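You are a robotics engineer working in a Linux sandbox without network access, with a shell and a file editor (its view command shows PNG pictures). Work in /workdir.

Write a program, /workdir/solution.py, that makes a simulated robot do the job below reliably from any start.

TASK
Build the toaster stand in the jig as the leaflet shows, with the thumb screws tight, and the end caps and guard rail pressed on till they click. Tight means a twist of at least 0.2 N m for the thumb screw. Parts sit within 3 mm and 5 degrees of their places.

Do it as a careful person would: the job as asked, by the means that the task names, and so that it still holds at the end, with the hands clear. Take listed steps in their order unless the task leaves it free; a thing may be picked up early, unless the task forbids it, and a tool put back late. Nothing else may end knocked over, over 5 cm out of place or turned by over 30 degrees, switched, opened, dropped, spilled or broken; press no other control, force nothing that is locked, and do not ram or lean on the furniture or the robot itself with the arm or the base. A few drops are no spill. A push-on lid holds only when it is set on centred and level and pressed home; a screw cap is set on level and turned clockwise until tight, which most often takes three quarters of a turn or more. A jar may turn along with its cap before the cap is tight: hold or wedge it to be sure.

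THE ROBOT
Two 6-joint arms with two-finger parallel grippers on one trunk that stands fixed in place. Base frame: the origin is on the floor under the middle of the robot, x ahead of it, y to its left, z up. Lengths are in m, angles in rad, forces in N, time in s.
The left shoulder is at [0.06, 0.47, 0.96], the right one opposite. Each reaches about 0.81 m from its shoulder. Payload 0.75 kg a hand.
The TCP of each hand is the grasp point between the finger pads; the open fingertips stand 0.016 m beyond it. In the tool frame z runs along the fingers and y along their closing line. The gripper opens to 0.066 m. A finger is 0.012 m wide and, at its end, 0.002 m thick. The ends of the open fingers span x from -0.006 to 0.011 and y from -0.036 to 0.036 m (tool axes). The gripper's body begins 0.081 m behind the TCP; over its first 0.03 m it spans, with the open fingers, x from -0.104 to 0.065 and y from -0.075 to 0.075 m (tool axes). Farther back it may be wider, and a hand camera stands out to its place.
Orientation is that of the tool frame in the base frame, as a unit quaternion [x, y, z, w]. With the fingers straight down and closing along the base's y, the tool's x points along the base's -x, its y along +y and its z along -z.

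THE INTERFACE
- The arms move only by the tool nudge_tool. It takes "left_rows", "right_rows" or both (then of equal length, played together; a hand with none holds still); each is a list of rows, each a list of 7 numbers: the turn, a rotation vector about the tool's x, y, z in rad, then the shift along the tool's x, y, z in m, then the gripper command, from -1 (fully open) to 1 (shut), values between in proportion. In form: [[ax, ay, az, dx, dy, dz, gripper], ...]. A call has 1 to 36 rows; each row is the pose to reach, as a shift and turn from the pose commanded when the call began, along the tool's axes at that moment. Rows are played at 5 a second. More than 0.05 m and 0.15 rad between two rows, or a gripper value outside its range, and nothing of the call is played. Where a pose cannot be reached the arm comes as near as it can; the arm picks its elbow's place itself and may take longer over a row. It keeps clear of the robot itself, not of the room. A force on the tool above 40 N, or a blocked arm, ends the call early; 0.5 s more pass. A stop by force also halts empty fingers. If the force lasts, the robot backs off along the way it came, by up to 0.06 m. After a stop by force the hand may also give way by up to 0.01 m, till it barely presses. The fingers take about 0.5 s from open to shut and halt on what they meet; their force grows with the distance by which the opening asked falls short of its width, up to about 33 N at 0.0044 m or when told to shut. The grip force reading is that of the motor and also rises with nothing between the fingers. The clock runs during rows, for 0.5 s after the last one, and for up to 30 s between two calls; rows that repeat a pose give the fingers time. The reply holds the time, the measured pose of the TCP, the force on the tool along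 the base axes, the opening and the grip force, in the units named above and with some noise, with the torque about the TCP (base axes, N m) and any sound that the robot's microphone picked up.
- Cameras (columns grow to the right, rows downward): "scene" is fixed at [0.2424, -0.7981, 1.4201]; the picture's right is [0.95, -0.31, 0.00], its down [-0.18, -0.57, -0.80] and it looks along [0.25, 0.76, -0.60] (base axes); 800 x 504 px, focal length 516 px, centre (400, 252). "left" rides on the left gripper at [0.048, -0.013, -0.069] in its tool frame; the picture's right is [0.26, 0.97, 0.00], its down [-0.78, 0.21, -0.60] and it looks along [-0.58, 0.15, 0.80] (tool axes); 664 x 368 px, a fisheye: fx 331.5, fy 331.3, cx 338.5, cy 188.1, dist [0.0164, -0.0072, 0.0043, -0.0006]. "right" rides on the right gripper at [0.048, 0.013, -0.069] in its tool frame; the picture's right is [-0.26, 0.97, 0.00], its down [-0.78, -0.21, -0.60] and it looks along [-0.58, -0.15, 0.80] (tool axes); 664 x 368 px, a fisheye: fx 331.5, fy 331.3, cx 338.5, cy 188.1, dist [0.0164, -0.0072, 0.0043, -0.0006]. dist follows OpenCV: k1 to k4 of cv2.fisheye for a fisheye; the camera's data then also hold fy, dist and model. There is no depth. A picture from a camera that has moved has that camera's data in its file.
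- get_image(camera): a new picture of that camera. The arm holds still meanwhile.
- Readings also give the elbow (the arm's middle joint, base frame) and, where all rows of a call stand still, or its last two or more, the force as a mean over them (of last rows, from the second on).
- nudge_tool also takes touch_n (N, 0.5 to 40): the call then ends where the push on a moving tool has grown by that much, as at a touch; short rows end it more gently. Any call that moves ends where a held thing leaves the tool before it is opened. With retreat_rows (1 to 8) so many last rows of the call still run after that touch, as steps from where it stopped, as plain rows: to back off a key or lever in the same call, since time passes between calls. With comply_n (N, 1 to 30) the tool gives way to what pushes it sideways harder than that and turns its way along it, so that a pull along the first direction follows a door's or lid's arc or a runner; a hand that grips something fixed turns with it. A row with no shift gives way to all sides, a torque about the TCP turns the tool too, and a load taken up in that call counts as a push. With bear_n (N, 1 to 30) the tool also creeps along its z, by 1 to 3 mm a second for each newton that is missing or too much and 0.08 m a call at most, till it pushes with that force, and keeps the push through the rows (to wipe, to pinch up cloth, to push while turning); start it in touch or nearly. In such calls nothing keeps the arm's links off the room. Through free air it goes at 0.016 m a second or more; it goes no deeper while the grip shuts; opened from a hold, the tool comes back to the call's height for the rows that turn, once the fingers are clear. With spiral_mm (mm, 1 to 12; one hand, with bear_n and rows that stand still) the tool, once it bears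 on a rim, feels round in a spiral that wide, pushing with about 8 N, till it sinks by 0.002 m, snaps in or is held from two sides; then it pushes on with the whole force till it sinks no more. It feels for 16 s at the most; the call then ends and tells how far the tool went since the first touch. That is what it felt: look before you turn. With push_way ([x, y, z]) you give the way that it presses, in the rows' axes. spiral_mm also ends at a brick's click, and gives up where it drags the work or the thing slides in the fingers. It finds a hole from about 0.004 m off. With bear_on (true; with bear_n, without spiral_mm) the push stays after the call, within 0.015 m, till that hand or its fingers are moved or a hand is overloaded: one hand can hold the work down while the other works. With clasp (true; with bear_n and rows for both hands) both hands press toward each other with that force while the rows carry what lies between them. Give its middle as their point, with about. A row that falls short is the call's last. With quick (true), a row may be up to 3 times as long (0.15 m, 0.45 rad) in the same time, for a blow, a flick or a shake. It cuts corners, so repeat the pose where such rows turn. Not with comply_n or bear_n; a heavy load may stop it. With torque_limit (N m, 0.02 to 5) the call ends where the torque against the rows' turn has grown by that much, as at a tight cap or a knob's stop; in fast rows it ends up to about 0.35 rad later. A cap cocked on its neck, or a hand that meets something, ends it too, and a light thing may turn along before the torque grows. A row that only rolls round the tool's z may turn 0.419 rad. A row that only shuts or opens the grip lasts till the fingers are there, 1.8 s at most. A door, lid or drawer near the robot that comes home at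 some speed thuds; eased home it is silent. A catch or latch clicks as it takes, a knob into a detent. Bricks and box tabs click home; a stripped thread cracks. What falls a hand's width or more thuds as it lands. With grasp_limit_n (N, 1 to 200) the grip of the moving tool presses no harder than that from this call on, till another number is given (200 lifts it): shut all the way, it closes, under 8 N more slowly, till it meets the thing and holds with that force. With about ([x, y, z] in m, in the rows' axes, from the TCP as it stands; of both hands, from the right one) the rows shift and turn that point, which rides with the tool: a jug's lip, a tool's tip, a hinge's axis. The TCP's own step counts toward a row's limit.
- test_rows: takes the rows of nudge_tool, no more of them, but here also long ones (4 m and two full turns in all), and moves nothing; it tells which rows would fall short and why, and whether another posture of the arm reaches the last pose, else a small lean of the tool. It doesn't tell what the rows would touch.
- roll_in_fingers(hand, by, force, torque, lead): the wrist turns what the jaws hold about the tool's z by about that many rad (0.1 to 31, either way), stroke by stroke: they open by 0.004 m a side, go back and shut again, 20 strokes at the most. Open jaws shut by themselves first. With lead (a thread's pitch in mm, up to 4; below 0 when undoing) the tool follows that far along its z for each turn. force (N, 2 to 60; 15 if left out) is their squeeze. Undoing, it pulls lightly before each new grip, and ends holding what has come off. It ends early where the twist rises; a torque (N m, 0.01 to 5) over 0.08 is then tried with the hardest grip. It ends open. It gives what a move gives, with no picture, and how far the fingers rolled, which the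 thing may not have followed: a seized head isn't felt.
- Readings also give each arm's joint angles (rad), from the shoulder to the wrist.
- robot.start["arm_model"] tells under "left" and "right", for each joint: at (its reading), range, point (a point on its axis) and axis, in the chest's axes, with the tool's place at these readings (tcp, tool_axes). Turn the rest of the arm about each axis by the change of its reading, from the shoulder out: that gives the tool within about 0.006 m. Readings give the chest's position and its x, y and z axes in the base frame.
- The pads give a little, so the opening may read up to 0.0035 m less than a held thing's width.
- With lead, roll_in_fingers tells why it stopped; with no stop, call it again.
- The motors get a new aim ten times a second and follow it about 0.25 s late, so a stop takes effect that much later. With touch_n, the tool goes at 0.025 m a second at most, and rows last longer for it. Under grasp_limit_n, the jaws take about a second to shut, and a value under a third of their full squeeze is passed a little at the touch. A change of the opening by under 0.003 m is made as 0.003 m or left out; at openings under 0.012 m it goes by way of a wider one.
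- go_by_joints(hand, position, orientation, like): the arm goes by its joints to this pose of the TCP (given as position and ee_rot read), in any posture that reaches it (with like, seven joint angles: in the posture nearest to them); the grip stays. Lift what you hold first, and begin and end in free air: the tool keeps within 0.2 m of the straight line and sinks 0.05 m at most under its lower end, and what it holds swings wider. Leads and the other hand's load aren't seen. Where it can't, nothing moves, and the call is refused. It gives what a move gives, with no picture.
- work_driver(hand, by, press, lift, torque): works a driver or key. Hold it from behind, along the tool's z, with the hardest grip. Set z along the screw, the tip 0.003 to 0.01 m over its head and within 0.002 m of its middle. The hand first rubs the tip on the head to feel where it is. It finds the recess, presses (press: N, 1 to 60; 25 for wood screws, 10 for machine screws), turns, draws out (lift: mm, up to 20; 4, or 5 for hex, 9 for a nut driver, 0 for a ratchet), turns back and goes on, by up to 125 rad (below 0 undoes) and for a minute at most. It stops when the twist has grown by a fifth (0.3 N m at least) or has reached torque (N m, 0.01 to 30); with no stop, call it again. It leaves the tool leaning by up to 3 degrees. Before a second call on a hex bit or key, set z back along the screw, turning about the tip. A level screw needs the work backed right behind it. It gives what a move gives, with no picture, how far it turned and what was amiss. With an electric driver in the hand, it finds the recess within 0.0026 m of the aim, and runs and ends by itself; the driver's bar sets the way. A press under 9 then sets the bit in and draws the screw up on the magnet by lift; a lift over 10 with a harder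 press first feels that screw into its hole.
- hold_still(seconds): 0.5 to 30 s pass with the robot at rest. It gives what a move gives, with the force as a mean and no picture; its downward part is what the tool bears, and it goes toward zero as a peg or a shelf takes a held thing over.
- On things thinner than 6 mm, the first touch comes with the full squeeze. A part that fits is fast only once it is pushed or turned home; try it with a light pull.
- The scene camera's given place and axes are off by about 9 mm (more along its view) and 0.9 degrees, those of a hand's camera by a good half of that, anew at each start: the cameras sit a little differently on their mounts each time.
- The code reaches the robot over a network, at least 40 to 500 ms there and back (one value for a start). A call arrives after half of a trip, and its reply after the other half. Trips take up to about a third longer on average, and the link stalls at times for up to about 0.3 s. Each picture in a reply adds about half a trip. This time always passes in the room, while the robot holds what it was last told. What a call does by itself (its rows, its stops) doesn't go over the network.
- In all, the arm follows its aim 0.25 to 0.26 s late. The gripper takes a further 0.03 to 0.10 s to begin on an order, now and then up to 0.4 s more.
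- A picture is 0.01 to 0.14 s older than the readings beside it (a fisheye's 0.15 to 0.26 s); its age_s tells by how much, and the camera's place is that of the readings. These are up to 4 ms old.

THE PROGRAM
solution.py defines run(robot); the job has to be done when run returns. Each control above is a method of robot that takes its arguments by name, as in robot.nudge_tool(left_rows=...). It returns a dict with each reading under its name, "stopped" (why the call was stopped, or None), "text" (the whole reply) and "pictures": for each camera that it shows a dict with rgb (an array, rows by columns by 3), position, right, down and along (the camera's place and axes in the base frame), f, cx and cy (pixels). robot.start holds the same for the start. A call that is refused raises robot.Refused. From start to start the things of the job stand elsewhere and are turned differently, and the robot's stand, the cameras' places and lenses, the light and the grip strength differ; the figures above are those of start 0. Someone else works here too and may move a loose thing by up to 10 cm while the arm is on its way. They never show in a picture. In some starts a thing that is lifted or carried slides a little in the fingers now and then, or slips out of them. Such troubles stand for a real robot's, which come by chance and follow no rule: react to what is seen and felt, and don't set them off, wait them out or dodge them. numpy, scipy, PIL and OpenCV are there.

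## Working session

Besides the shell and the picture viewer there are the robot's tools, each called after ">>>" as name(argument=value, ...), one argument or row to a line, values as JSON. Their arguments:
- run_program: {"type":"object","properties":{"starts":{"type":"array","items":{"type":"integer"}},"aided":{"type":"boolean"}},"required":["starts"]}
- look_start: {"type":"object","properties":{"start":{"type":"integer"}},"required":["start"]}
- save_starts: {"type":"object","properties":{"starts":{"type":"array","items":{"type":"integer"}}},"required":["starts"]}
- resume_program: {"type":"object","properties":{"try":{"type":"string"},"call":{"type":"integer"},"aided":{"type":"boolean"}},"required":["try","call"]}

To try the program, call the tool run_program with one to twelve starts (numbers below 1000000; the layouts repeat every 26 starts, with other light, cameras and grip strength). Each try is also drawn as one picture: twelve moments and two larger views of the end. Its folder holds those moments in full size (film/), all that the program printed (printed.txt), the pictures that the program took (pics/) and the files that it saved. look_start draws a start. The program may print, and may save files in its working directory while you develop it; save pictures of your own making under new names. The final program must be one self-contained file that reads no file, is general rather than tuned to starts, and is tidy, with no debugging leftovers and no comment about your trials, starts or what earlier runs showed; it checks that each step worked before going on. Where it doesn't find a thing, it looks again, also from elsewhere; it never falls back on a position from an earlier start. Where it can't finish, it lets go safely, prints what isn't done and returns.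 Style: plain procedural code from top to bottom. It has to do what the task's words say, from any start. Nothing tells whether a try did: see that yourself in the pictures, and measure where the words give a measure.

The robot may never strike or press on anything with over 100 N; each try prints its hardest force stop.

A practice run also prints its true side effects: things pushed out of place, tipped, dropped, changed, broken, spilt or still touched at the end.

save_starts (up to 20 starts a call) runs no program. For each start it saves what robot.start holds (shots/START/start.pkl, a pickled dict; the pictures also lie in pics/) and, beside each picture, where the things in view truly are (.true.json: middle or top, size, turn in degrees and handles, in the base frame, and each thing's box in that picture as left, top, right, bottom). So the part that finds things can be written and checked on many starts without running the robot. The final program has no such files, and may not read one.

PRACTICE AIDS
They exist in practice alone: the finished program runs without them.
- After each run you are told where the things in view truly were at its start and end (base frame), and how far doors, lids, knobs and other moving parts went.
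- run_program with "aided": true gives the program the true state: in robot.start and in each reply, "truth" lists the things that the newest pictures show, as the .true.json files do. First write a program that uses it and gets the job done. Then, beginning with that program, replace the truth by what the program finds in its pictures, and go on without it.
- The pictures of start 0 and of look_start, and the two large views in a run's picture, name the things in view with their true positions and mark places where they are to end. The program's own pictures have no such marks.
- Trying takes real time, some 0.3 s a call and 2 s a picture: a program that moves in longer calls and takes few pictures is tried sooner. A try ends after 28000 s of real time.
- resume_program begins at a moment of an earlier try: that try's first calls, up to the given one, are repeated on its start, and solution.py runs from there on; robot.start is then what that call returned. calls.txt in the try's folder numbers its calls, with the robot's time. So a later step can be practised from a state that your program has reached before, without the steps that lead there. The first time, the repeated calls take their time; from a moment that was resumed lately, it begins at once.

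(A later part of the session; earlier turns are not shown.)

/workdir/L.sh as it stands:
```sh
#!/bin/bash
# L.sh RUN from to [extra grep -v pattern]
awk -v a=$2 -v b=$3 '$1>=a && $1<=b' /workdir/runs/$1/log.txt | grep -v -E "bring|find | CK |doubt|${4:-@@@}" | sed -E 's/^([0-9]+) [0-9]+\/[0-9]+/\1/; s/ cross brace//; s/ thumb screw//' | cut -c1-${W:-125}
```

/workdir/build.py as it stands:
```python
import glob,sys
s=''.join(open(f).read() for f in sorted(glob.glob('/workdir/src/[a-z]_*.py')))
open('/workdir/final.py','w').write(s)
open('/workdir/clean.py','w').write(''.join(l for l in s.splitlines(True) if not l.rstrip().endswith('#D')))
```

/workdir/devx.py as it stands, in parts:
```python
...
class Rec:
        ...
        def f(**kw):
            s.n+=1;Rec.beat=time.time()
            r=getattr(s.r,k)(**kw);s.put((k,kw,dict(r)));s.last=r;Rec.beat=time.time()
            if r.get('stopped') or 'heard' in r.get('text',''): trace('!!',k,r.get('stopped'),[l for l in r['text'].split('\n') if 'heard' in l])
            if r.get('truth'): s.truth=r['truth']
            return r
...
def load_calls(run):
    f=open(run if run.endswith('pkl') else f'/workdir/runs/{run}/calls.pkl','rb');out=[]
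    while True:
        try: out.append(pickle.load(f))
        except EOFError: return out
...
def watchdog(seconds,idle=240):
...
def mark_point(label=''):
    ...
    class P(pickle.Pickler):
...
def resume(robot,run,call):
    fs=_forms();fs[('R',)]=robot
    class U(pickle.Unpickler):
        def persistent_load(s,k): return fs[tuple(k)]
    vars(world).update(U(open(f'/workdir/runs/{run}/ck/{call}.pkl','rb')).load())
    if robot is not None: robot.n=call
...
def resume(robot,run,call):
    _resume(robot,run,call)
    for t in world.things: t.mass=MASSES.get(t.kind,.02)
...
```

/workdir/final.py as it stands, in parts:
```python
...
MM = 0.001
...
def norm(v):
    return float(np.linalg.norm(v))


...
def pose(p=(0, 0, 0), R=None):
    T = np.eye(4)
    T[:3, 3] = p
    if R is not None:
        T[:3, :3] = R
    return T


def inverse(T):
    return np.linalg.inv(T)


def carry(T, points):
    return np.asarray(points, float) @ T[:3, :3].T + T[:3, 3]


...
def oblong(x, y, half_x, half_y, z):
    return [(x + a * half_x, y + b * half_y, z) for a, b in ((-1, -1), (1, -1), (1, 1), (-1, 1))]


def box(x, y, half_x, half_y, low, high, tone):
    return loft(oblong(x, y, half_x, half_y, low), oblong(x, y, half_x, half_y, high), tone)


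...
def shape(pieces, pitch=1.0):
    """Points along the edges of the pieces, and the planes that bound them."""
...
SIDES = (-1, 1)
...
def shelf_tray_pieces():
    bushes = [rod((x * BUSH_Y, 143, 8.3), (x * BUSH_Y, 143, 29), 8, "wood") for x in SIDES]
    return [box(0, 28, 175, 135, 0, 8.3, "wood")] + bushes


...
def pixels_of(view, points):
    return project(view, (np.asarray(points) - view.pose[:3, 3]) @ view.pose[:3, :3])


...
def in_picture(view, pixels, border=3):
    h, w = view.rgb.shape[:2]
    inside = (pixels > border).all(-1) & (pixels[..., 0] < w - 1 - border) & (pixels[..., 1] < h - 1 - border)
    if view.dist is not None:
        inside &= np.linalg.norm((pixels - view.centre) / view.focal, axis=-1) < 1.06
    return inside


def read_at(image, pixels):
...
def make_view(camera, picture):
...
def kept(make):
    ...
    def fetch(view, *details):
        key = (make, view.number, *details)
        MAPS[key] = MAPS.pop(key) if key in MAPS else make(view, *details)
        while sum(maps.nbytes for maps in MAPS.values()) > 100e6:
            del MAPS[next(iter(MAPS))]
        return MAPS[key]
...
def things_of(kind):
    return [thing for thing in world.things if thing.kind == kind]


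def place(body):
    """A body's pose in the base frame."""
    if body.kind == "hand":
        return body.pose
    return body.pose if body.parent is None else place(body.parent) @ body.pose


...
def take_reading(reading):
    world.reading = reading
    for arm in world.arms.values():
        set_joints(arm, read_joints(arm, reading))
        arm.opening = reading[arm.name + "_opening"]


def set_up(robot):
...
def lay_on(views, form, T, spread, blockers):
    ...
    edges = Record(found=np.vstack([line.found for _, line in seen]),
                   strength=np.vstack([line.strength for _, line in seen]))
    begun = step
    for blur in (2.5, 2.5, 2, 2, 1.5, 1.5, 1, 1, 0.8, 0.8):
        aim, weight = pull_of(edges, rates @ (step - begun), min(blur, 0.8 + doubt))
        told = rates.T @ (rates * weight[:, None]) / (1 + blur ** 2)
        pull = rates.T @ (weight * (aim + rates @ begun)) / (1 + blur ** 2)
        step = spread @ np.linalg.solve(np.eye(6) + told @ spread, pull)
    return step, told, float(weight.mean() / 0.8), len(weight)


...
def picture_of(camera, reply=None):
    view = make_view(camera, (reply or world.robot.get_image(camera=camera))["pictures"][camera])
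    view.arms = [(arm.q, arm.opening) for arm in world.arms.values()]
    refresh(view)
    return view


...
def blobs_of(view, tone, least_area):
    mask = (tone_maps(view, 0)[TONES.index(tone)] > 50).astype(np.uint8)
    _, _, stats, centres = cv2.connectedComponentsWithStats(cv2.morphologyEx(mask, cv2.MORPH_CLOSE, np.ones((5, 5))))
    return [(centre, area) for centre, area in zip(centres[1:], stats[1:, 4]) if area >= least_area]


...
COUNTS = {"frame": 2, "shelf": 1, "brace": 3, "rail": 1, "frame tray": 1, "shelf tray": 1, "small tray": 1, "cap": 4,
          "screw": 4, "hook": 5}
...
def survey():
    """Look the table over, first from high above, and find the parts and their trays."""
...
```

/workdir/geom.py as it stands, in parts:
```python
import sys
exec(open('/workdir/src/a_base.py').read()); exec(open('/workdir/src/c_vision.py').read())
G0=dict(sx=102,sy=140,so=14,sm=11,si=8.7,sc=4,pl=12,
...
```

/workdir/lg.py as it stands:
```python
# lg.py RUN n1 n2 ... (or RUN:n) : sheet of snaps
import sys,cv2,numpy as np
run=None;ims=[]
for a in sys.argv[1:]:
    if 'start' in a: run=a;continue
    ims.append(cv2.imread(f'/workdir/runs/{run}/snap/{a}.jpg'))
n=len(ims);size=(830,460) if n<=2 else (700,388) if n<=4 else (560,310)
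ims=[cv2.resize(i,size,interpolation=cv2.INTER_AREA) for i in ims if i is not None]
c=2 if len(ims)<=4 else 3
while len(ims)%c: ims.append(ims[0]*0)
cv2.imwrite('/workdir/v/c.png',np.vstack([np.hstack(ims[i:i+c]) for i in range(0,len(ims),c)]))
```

View /workdir/v/c.png

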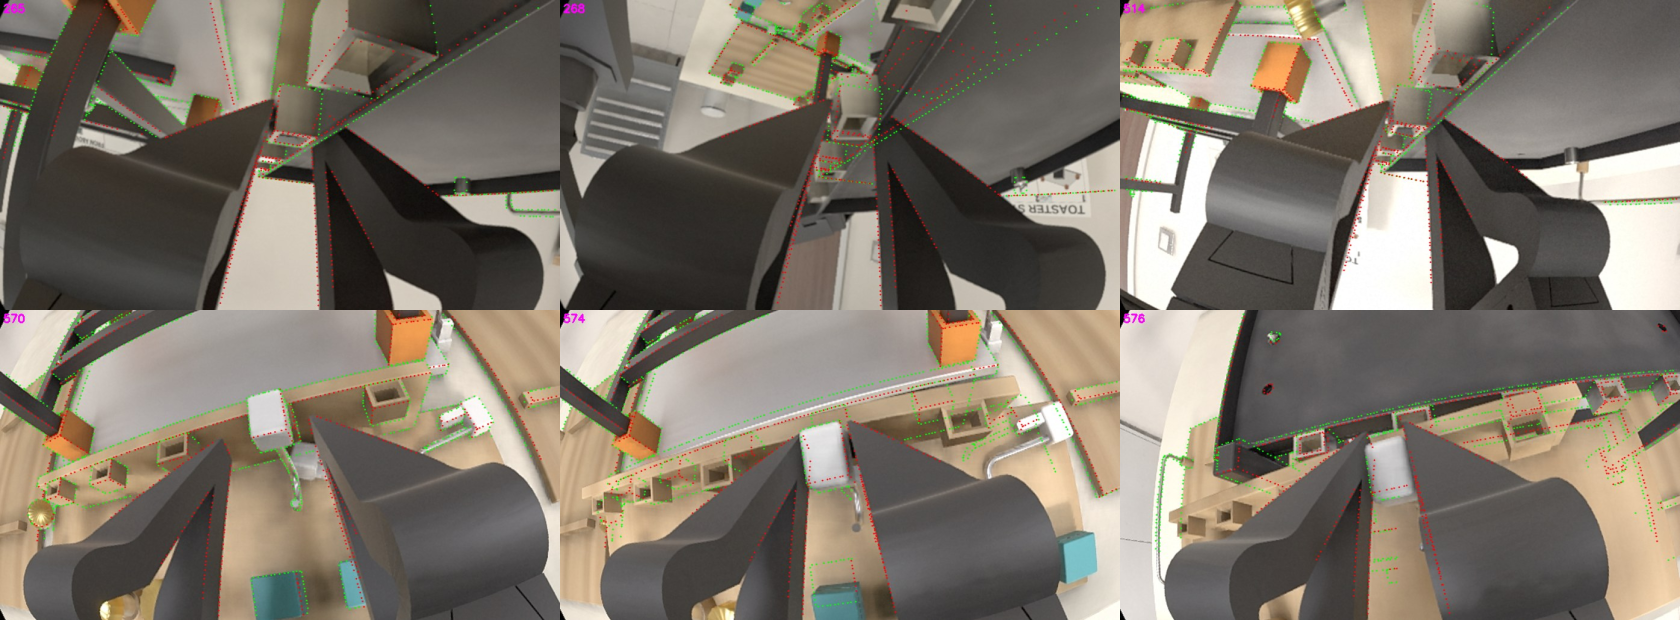

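```bash
cd /workdir/runs; echo == 52; awk '/CK screw/{p=1} p' 032_start52/log.txt | grep -v -E "bring|find | CK |doubt|observer|pre-grasp|near|lifted|twists|sink [0-9]" | sed -E 's/^([0-9]+) ([0-9]+)\/[0-9]+/\1 \2/; s/ thumb screw//' | cut -c1-128 | head -95
```

```text
== 52
231 596 PLAN screw 20 direct 0.83 r t38 az116 m9 [ 1 -1 28] -> r t40 az60 m9 [ 1 -1 28] back right
240 611 shut 23.8 of 25.2
242 615 held (0.76 148) [-0.2 -0.9 0.8 0.4 -0.3 -1.3] op 23.8 
242 615 PLAN screw 20 direct 0.72 r t39 az117 m5 [ 0  0 26] -> r t39 az60 m9 [ 0  0 26] back right
244 621 held (0.73 147) [0.6 -1.6 1.0 0.3 -0.4 -1.1] op 23.8 
253 641 left (0.69 97) 0.81 [0.4 0.8 -77.7 1.6 -1.6 5.0] 
255 646 left (0.86 53) 0.15 [0.6 0.4 -77.5 0.3 -0.0 4.4] 
255 649 stroke right 0.98 [-18.0 -108.0] 40.0
310 878 turned 6.22 [2.2 2.2 1.9 2.2 2.0 2.4 2.8 4.4] 0.22
324 906 turned 6.47 [2.2 1.9 2.2 2.0 2.4 2.8 4.4 4.6] 0.22
339 930 down? (0.90 65) -0.30 0.27 
339 930 DONE back right True
339 932 PLAN screw 22 direct 1.21 l t49 az-115 m9 [ 5  8 25] -> l t50 az-60 m9 [ 5  8 25] back left
345 941 shut 23.9 of 25.2
347 944 held (0.87 65) [0.4 -1.9 0.2 -0.3 0.2 -0.0] op 23.9 
347 944 PLAN screw 22 direct 1.20 l t48 az-115 m5 [ 5  8 25] -> l t52 az-61 m9 [ 5  8 25] back left
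349 950 held (0.83 64) [0.1 -1.8 0.7 -0.0 0.2 0.2] op 23.9 
357 966 left (0.75 70) 0.19 [0.5 -0.3 -11.5 -0.3 0.4 5.2] 
357 969 stroke left 0.70 [-90.0 -162.0] 50.0
426 1265 turned 6.23 [2.7 2.4 2.6 2.7 2.6 2.9 4.3 4.4] 0.26
441 1289 down? (0.86 47) -0.41 0.26 
441 1289 DONE back left True
441 1290 PLAN screw 21 direct 0.56 r t20 az86 m9 [ 0 -5 26] -> r t20 az61 m9 [ 0 -5 26] front right
450 1303 shut 23.9 of 25.2
452 1307 held (0.82 89) [0.6 -5.3 -0.0 0.2 0.2 -0.6] op 23.9 
452 1307 PLAN screw 21 direct 0.43 r t20 az87 m5 [ 0 -4 25] -> r t26 az74 m9 [ 0 -4 25] front right
454 1311 held (0.77 84) [0.7 -5.0 -0.5 0.8 0.4 -1.3] op 23.9 
457 1324 wiggled 7.17
463 1336 left (0.88 58) 0.40 [0.4 -0.5 -35.9 1.1 0.2 4.4] 
463 1338 stroke right 1.33 [0.0 -120.0] 20.0
506 1507 turned 6.43 [1.5 1.2 1.1 0.9 1.2 1.3 4.6 3.9] 0.12
521 1531 down? (0.85 68) -0.20 0.35 
521 1531 DONE front right True
521 1532 no plan
521 1532 FAILED front left
521 1537 PLAN cap 17 direct 2.78 r t49 az89 m9 [ 0 -6 19] -> r t50 az0 m9 [ 0 -6 19] back right end cap
527 1547 shut 20.7 of 21.8
529 1549 held (0.80 72) [0.3 -0.6 -0.0 0.4 -0.5 -0.3] op 20.7 
529 1550 PLAN cap 17 direct 2.04 r t50 az89 m5 [ 0 -6 19] -> r t49 az1 m9 [ 0 -6 19] back right end cap
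531 1557 held (0.88 69) [0.4 -0.1 0.2 0.6 -0.3 -0.9] op 20.7 
535 1563 sink -2.00 is 1.91 0.34 20.7
536 1566 !! nudge_tool None (heard: snap)
536 1566 press 13 sunk 1.4 p [699.2 -181.3 965.9] F [13.7 9.6 23.1] T*10 [-5.6 0.4 -3.2] op 20.7 ff 32.6 lag [2.2 38.1 25.7 22.6
541 1576 left (0.94 80) 0.52 [-0.2 -1.6 0.6 1.4 -0.4 -0.0] 
541 1576 DONE back right end cap True
541 1580 PLAN cap 16 direct 5.13 l t59 az-44 m9 [ 3 -3 20] -> l t60 az-45 m9 [ 3 -3 20] back left end cap
547 1590 shut 29.3 of 30.4
549 1593 held (0.83 76) [-0.2 -0.1 0.2 0.3 -0.0 -1.0] op 29.3 
549 1593 PLAN cap 16 direct 4.24 l t60 az-45 m5 [ 3 -3 19] -> l t60 az-45 m9 [ 3 -3 19] back left end cap
551 1602 held (0.88 73) [0.1 -0.1 -0.0 0.1 0.3 -0.6] op 29.1 
557 1623 wiggled 5.57
558 1626 sink -2.00 is 2.03 0.92 29.3
559 1629 !! nudge_tool None (heard: snap)
559 1629 press 13 sunk 1.3 p [701.8 100.7 967.7] F [19.3 -8.7 22.4] T*10 [0.7 2.7 -2.4] op 29.3 ff 33.2 lag [-2.5 39.1 30.8 -11.
564 1638 left (0.86 92) 0.87 [0.3 0.1 0.5 -1.8 0.8 1.4] 
567 1644 left (0.89 71) 0.33 [0.8 -0.2 1.0 -0.3 0.2 0.9] 
567 1644 DONE back left end cap True
567 1644 PLAN cap 18 direct 1.59 r t2 az15 m9 [-3  0 21] -> r t0 az116 m9 [-3  0 21] front right end cap
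574 1656 shut 20.7 of 21.8
576 1659 held (0.92 116) [-0.5 0.1 -0.1 -0.1 -0.6 -0.6] op 20.7 
576 1660 PLAN cap 18 direct 1.19 r t3 az7 m5 [-3  0 20] -> r t1 az101 m9 [-3  0 20] front right end cap
578 1665 held (0.89 116) [-0.6 0.3 -0.2 0.0 -0.7 -0.8] op 20.7 
581 1671 sink -2.00 is -0.34 1.06 20.7
582 1674 !! nudge_tool None (heard: snap)
582 1674 press 13 sunk 1.4 p [495.3 -181.7 965.4] F [-4.3 -2.0 15.7] T*10 [-0.7 -6.1 -0.2] op 20.7 ff 33.0 lag [-2.2 27.6 8.8 3.
587 1683 left (0.93 98) 1.17 [-0.5 -2.0 0.4 -0.9 0.7 -3.1] 
589 1687 left (0.96 43) 0.76 [-0.5 -0.6 0.0 -0.7 2.0 -0.4] 
589 1687 DONE front right end cap True
589 1689 PLAN cap 19 direct 4.45 l t37 az-9 m9 [ 3 -3 25] -> l t35 az-45 m9 [ 3 -3 25] front left end cap
596 1700 shut 29.5 of 30.4
598 1703 held (0.89 93) [-0.0 -0.1 -0.0 -0.9 0.3 0.4] op 29.5 
598 1703 PLAN cap 19 direct 4.09 l t36 az-10 m5 [ 4 -3 24] -> l t35 az-46 m9 [ 4 -3 24] front left end cap
600 1709 held (0.82 97) [0.0 1.2 -0.2 -0.5 0.1 -0.8] op 29.5 
605 1717 sink -2.00 is 1.67 1.20 29.5
606 1720 !! nudge_tool None (heard: snap)
606 1720 press 13 sunk 1.2 p [496.2 101.1 972.2] F [0.6 -0.2 19.8] T*10 [-1.7 -2.9 0.9] op 29.5 ff 32.6 lag [1.2 32.0 25.8 -2.3 
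611 1729 left (0.93 89) 0.37 [0.5 -1.1 -0.4 -0.1 -1.0 -0.3] 
611 1729 DONE front left end cap True
611 1729 PLAN rail 15 direct 1.55 l t76 az75 m9 [-59  -6  63] -> l t75 az-16 m9 [-59  -6  63] guard rail
619 1741 shut 4.70 of 6.00
621 1744 held (0.61 102) [-0.7 0.2 0.7 -0.4 -0.0 1.0] op 4.7 
621 1744 PLAN rail 15 direct 1.20 l t76 az75 m5 [-58 -14  65] -> l t75 az-17 m9 [-58 -14  65] guard rail
623 1756 held (0.32 101) [-0.7 0.2 0.7 -0.4 -0.0 1.0] op 4.7 
624 1757 held (0.43 102) [-0.7 0.2 0.7 -0.4 -0.0 1.0] op 4.7 
624 1757 TROUBLE it has shifted in the fingers
624 1758 PLAN rail 15 direct 0.81 l t76 az-15 m5 [-58 -14  65] -> l t75 az-17 m9 [-58 -14  65] guard rail
626 1763 held (0.40 101) [-0.7 0.2 0.7 -0.4 -0.0 1.0] op 4.7 
627 1764 held (0.36 110) [-0.7 0.2 0.7 -0.4 -0.0 1.0] op 4.7 
627 1764 TROUBLE it has shifted in the fingers
627 1764 PLAN rail 15 direct 0.81 l t75 az-15 m5 [-58 -14  65] -> l t75 az-17 m9 [-58 -14  65] guard rail
629 1769 held (0.39 113) [-0.7 0.2 0.7 -0.4 -0.0 1.0] op 4.7 
630 1771 held (0.44 113) [-0.7 0.2 0.7 -0.4 -0.0 1.0] op 4.7 
630 1771 TROUBLE it has shifted in the fingers
630 1771 PLAN rail 15 direct 0.80 l t75 az-16 m5 [-58 -14  65] -> l t75 az-17 m9 [-58 -14  65] guard rail
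632 1775 held (0.38 110) [-0.7 0.2 0.7 -0.4 -0.0 1.0] op 4.7 
```

```bash
cd /workdir/runs; echo == 62; awk '/CK screw/{p=1} p' 032_start62/log.txt | grep -v -E "bring|find | CK |doubt|observer|pre-grasp|near|lifted|twists|sink [0-9]" | sed -E 's/^([0-9]+) ([0-9]+)\/[0-9]+/\1 \2/; s/ thumb screw//' | cut -c1-128 | head -42
```

```text
== 62
445 1188 PLAN screw 20 direct 0.71 r t9 az-148 m9 [ 0 -1 28] -> r t20 az61 m9 [ 0 -1 28] back right
452 1202 shut 24.0 of 25.2
454 1205 held (0.61 103) [-0.4 -5.6 -0.1 -0.6 -0.3 0.7] op 24.0 
454 1205 PLAN screw 20 direct 0.60 r t8 az-151 m5 [ 0 -1 28] -> r t14 az60 m9 [ 0 -1 28] back right
456 1210 held (0.51 97) [-0.4 -5.6 -0.1 -0.7 -0.3 0.7] op 24.0 
457 1211 held (0.63 87) [-0.2 -6.8 -0.3 -8.4 -1.6 8.3] op 24.0 
465 1223 left (0.47 69) 0.48 [-0.7 0.3 -120.4 -0.5 -1.2 2.6] 
467 1228 left (0.48 56) 0.57 [-0.6 0.3 -120.5 -0.7 -1.4 2.5] 
469 1232 left (0.63 57) 0.64 [-2.5 1.7 -120.9 -1.5 1.0 4.5] 
469 1234 stroke right 1.50 [-138.0 -222.0] 0.00
525 1325 turned 6.40 [0.0 0.4 0.3 0.1 0.1 -0.2 0.4 0.2] 0.03
537 1335 turned 6.40 [0.0 0.4 0.3 0.1 0.1 -0.2 0.4 0.2] 0.03
553 1351 turned 6.87 [0.3 0.1 0.1 -0.2 0.4 0.2 -0.3 0.1] 0.02
569 1366 turned 7.33 [0.1 -0.2 0.4 0.2 -0.3 0.1 0.2 0.2] 0.02
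584 1379 down? (0.36 43) 3.00 0.02 
584 1379 TROUBLE it has not gone down
584 1382 stroke right 1.52 [-138.0 -222.0] 0.00
616 1427 turned 6.27 [0.0 0.7 0.6 -0.1 0.1 0.5 0.2 0.3] 0.02
630 1438 turned 6.50 [0.7 0.6 -0.1 0.1 0.5 0.2 0.3 0.2] 0.02
644 1450 turned 6.73 [0.6 -0.1 0.1 0.5 0.2 0.3 0.2 0.5] 0.02
660 1465 turned 7.20 [0.1 0.5 0.2 0.3 0.2 0.5 0.1 0.5] 0.02
675 1478 down? (0.39 62) 3.00 0.01 
675 1478 TROUBLE it has not gone down
675 1480 stroke right 1.51 [-138.0 -222.0] 0.00
707 1528 turned 6.27 [-0.1 0.2 0.6 0.3 0.2 0.1 0.0 -0.2] 0.03
721 1539 turned 6.50 [0.2 0.6 0.3 0.2 0.1 0.0 -0.2 -0.1] 0.02
735 1552 turned 6.73 [0.6 0.3 0.2 0.1 0.0 -0.2 -0.1 0.5] 0.03
751 1567 turned 7.20 [0.2 0.1 0.0 -0.2 -0.1 0.5 -0.1 0.7] 0.03
766 1580 down? (0.34 56) 3.00 0.05 
768 1582 down? (0.47 46) 3.00 0.05 
768 1582 TROUBLE it has not gone down
768 1582 DONE back right False
768 1587 PLAN screw 23 direct 5.62 l t35 az-87 m5 [-4 -7 27] -> l t70 az-60 m5 [-4 -7 27] back left
776 1600 shut 24.2 of 25.2
778 1603 held (0.78 104) [-0.2 -2.8 0.3 -0.0 0.1 0.3] op 24.2 
778 1605 no plan
778 1605 FAILED back left
785 1615 put down (0.87 74) 
785 1619 PLAN screw 22 put down 3.54 r t11 az66 m9 [-2 -8 15] -> r t44 az100 m5 [-2 -8 15] 
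793 1629 shut 24.0 of 25.2
795 1632 held (0.77 114) [-0.6 -2.8 1.2 -3.3 0.2 3.4] op 24.0 
795 1634 no plan
```

```bash
cd /workdir; python lg.py 032_start62 454 457 465 584 032_start52 621 623
```

```text
(no output)
```

View /workdir/v/c.png

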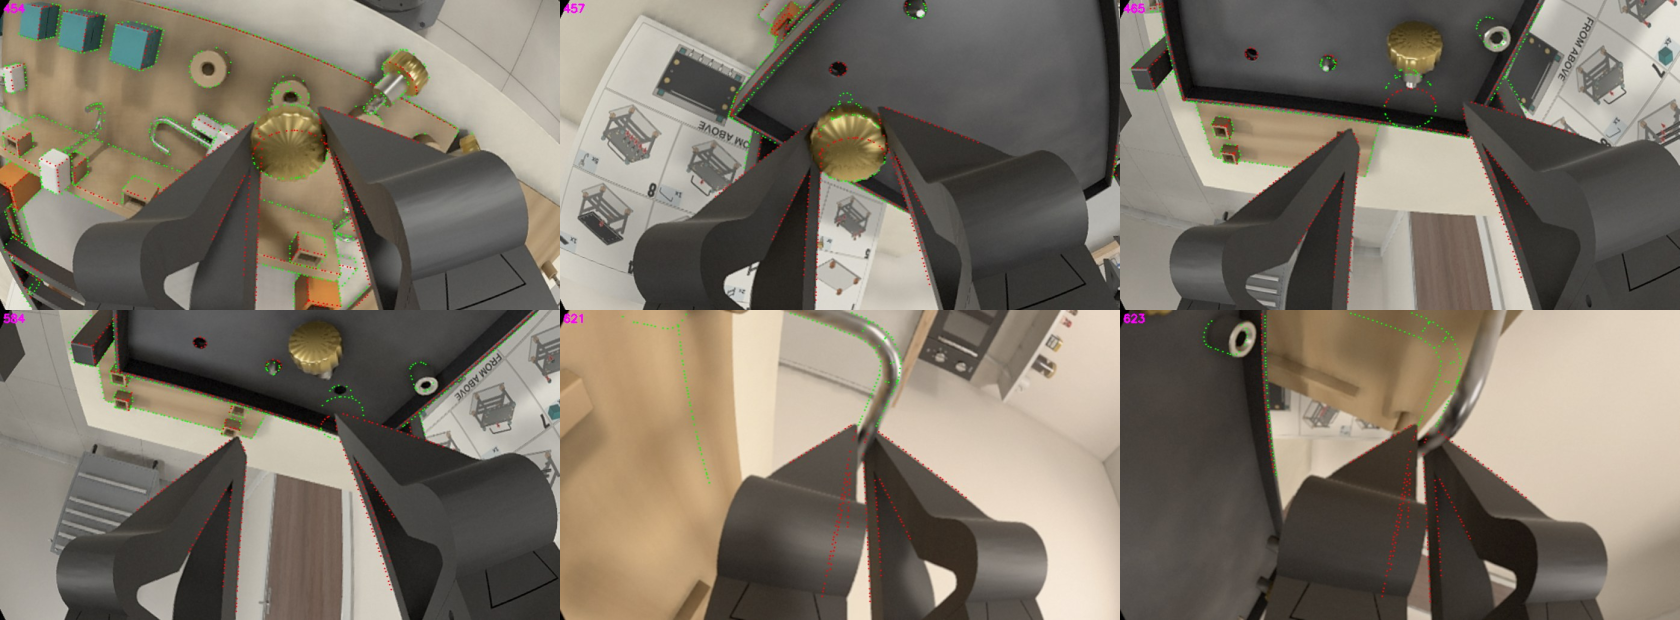

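```bash
cd /workdir
cat > t21.py <<'EOF'
exec(open('/workdir/final.py').read());exec(open('/workdir/devx.py').read())
C=load_calls('032_start52')
def pic(n): return list(C[n][2]['pictures'].values())[0]['rgb']
ims=[]
for n in (339,441,521,255):
    im=np.asarray(pic(n));v=make_view('x',list(C[n][2]['pictures'].values())[0])
    b=max(blobs_of(v,'brass',50),key=lambda e:e[1]-3*norm(e[0]-(332,150)));u,w=b[0].astype(int)
    s=cv2.imread(f'runs/032_start52/snap/{n}.jpg');c=cv2.getRectSubPix(s,(168,168),(u*1.4,(w+10)*1.4))
    r=cv2.getRectSubPix(np.ascontiguousarray(im[:,:,::-1]),(120,120),(float(u),float(w+10)))
    ims.append(np.vstack([cv2.resize(r,(340,340),interpolation=cv2.INTER_CUBIC),cv2.resize(c,(340,340),interpolation=cv2.INTER_CUBIC)]))
cv2.imwrite('v/c.png',np.hstack(ims))
EOF
python t21.py; ls runs/032_start54/film | head -20
```

```text
00_0s.png
01_29s.png
02_75s.png
03_101s.png
04_177s.png
05_219s.png
06_312s.png
07_402s.png
08_570s.png
09_712s.png
10_940s.png
11_1011s.png
```

View /workdir/v/c.png

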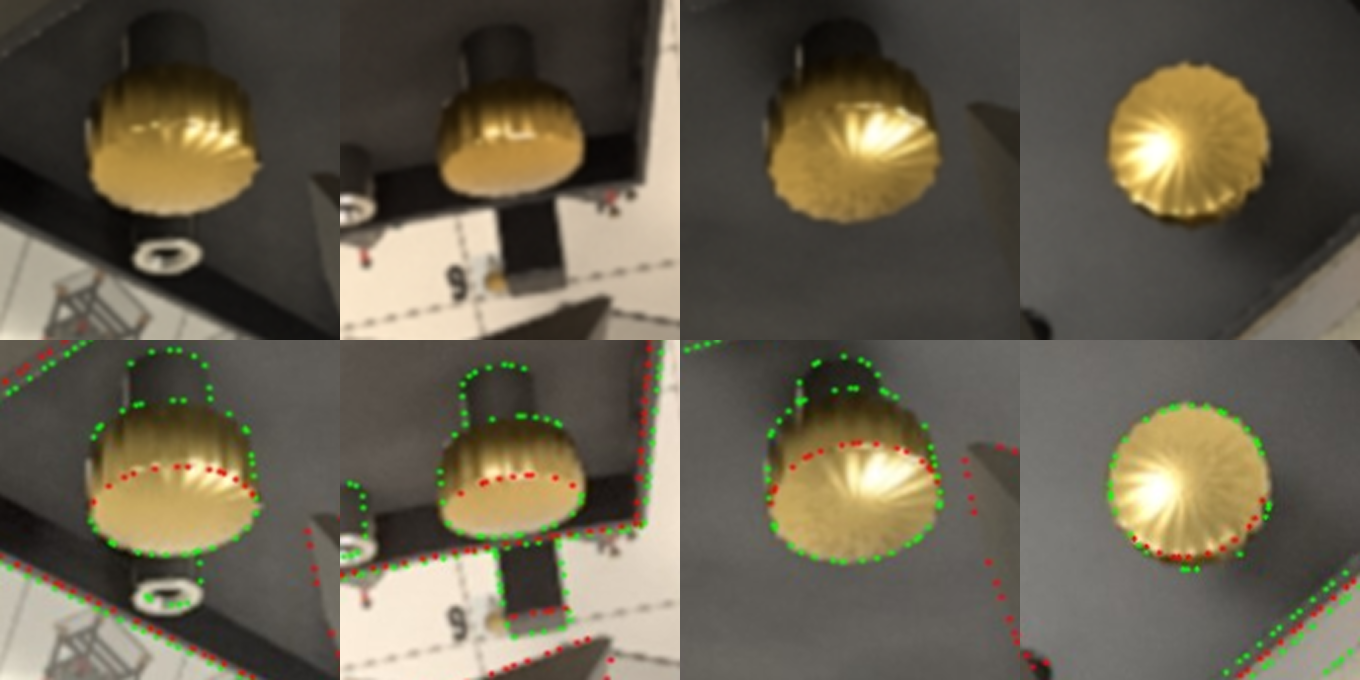

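```bash
cd /workdir; cat > t21.py <<'EOF'
exec(open('/workdir/final.py').read());exec(open('/workdir/devx.py').read())
import glob
C=load_calls('032_start54')
cks=sorted(int(f.split('/')[-1][:-4]) for f in glob.glob('runs/032_start54/ck/*.pkl'));resume(None,'032_start54',cks[-1])
tray=things_of('shelf tray')[0];T=place(tray);best=[]
for n in range(275,len(C)):
    k,kw,r=C[n]
    if k!='get_image': take_reading(r);continue
    v=picture_of(kw['camera'],r);u=pixels_of(v,carry(T,np.array(oblong(0,0,150,100,20))*MM))
    if in_picture(v,u).all() and v.camera!='scene':
        best.append((cv2.contourArea(u.astype(np.float32)),n,v))
best.sort(key=lambda e:-e[0]);ims=[]
for a,n,v in best[:2]:
    for z in (20.5,):
        g=np.stack(np.meshgrid(np.arange(-200,200,.5),np.arange(180,-130,-.5)),-1);P=np.concatenate([g,np.full(g.shape[:2]+(1,),z)],-1)*MM
        im=read_at(v.rgb,pixels_of(v,carry(T,P.reshape(-1,3))).reshape(*g.shape[:2],2))[:,:,::-1].copy()
        im=np.clip((im.astype(float)-np.median(im,(0,1)))*2.5+140,0,255).astype(np.uint8)
        for x in range(-200,200,50): cv2.putText(im,str(x),((x+200)*2,15),0,.45,(255,0,0));cv2.line(im,((x+200)*2,15),((x+200)*2,30),(255,0,0))
        for y in range(-100,180,50): cv2.putText(im,str(y),(0,(180-y)*2),0,.45,(255,0,0));cv2.line(im,(0,(180-y)*2),(50,(180-y)*2),(255,0,0))
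        ims.append(im);print(n,carry(inverse(T),v.pose[:3,3]))
cv2.imwrite('v/c.png',np.hstack(ims))
EOF
/usr/bin/time -f %MkB python t21.py
```

```text
bash: /usr/bin/time: No such file or directory
```

View /workdir/v/c.png

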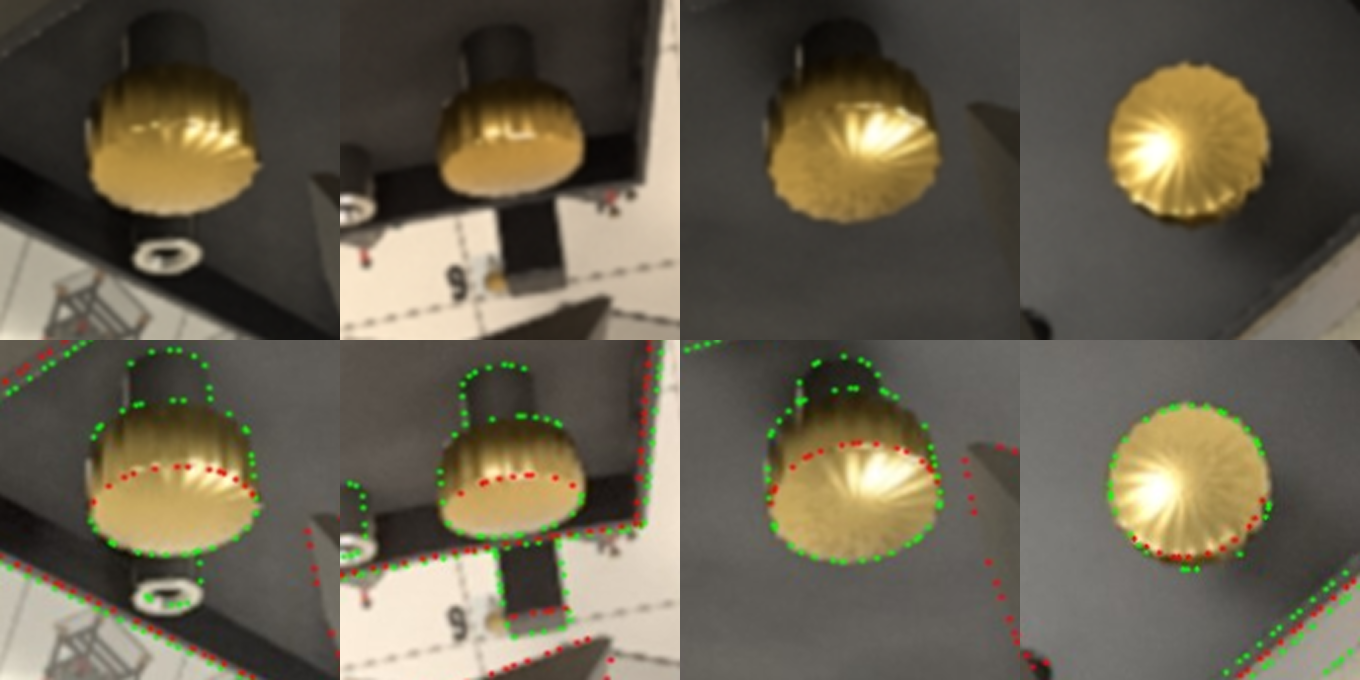

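```bash
cd /workdir; python t21.py
```

```text
310 [-0.117  0.089  0.351]
317 [-0.104 -0.277  0.208]
```

View /workdir/v/c.png

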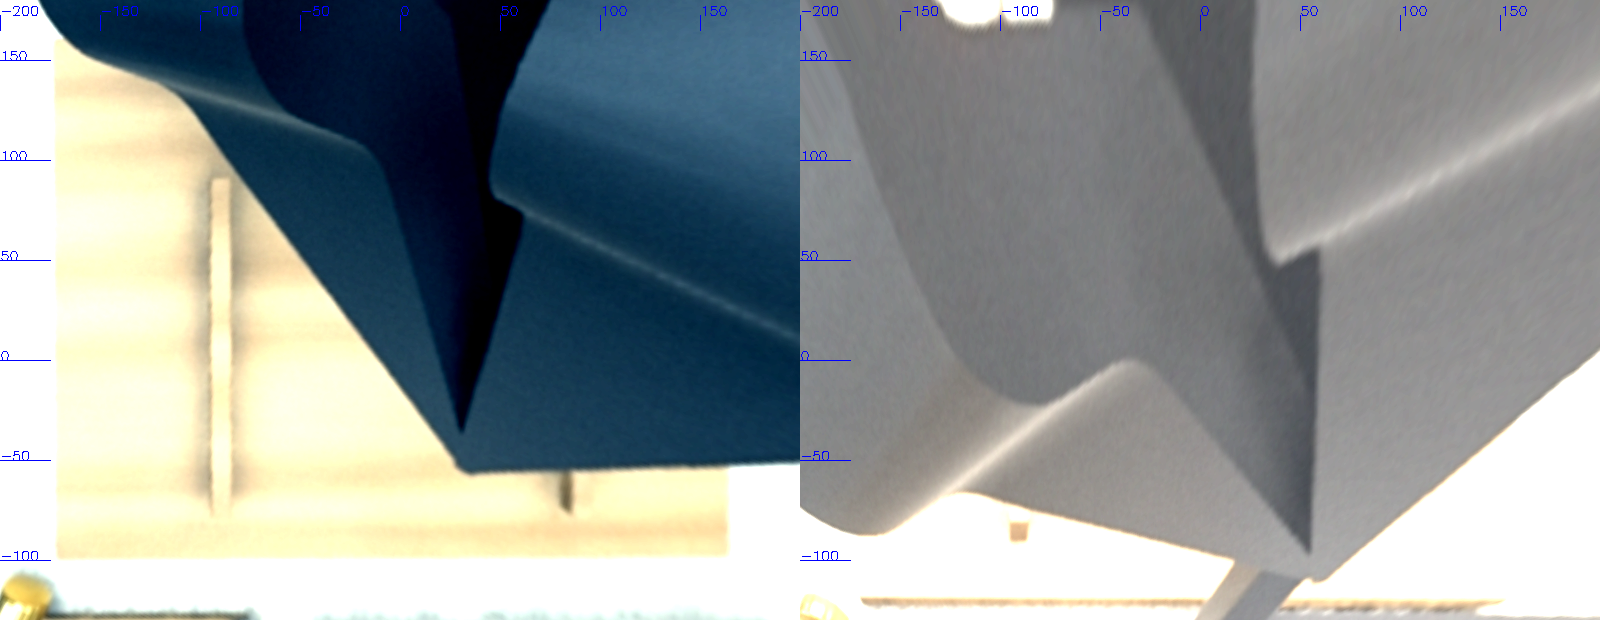

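```bash
cd /workdir; cp -r src src_bak2; python - <<'EOF'
import re
def sub(f,a,b):
    s=open(f).read();assert s.count(a)==1,(f,a,s.count(a));open(f,'w').write(s.replace(a,b))
sub('src/b_forms.py','''    return [box(0, 28, 175, 135, 0, 8.3, "wood")] + bushes
''','''    return [box(0, 28, 175, 135, 0, 8.3, "wood")] + bushes + [box(x * 90, 6.5, 5, 85, 8.3, 20.3, "wood") for x in SIDES]
''')
sub('src/e_world.py','''    return step, told, float(weight.mean() / 0.8), len(weight)
''','''    rims = np.concatenate([line.rim for _, line in seen])
    return step, told, float(np.average(weight, weights=np.where(rims, 1, 0.4)) / 0.8), len(weight)
''')
sub('src/c_vision.py','> 100e6:','> 60e6:')
EOF
cat > sub.py <<'EOF'
def sub(f,a,b):
    f='/workdir/src/'+f;s=open(f).read();assert s.count(a)==1,(f,a,s.count(a));open(f,'w').write(s.replace(a,b))
def cut(f,a,b,new=''):
    """replace from marker a up to (not including) marker b"""
    f='/workdir/src/'+f;s=open(f).read();assert s.count(a)==1,(f,a,s.count(a));i=s.index(a);j=s.index(b,i+1) if b else len(s);open(f,'w').write(s[:i]+new+s[j:])
EOF
python build.py; cat > solution.py <<'EOF'
exec(open('/workdir/final.py').read());exec(open('/workdir/devx.py').read())
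def run(robot):
    import resource
    watchdog(700);robot=Rec(robot);set_up(robot);survey();mark_point('surveyed')
    print({k:len(things_of(k)) for k in COUNTS if len(things_of(k))!=COUNTS[k]},resource.getrusage(resource.RUSAGE_SELF).ru_maxrss//1024,'MB')
EOF
free -m | head -2; df -h /workdir | tail -1; du -sh runs
```

```text
               total        used        free      shared  buff/cache   available
Mem:            3984         357        3382          13         475        3627
/dev/vda        252G  4.6G   77G   6% /
2.7G	runs
```

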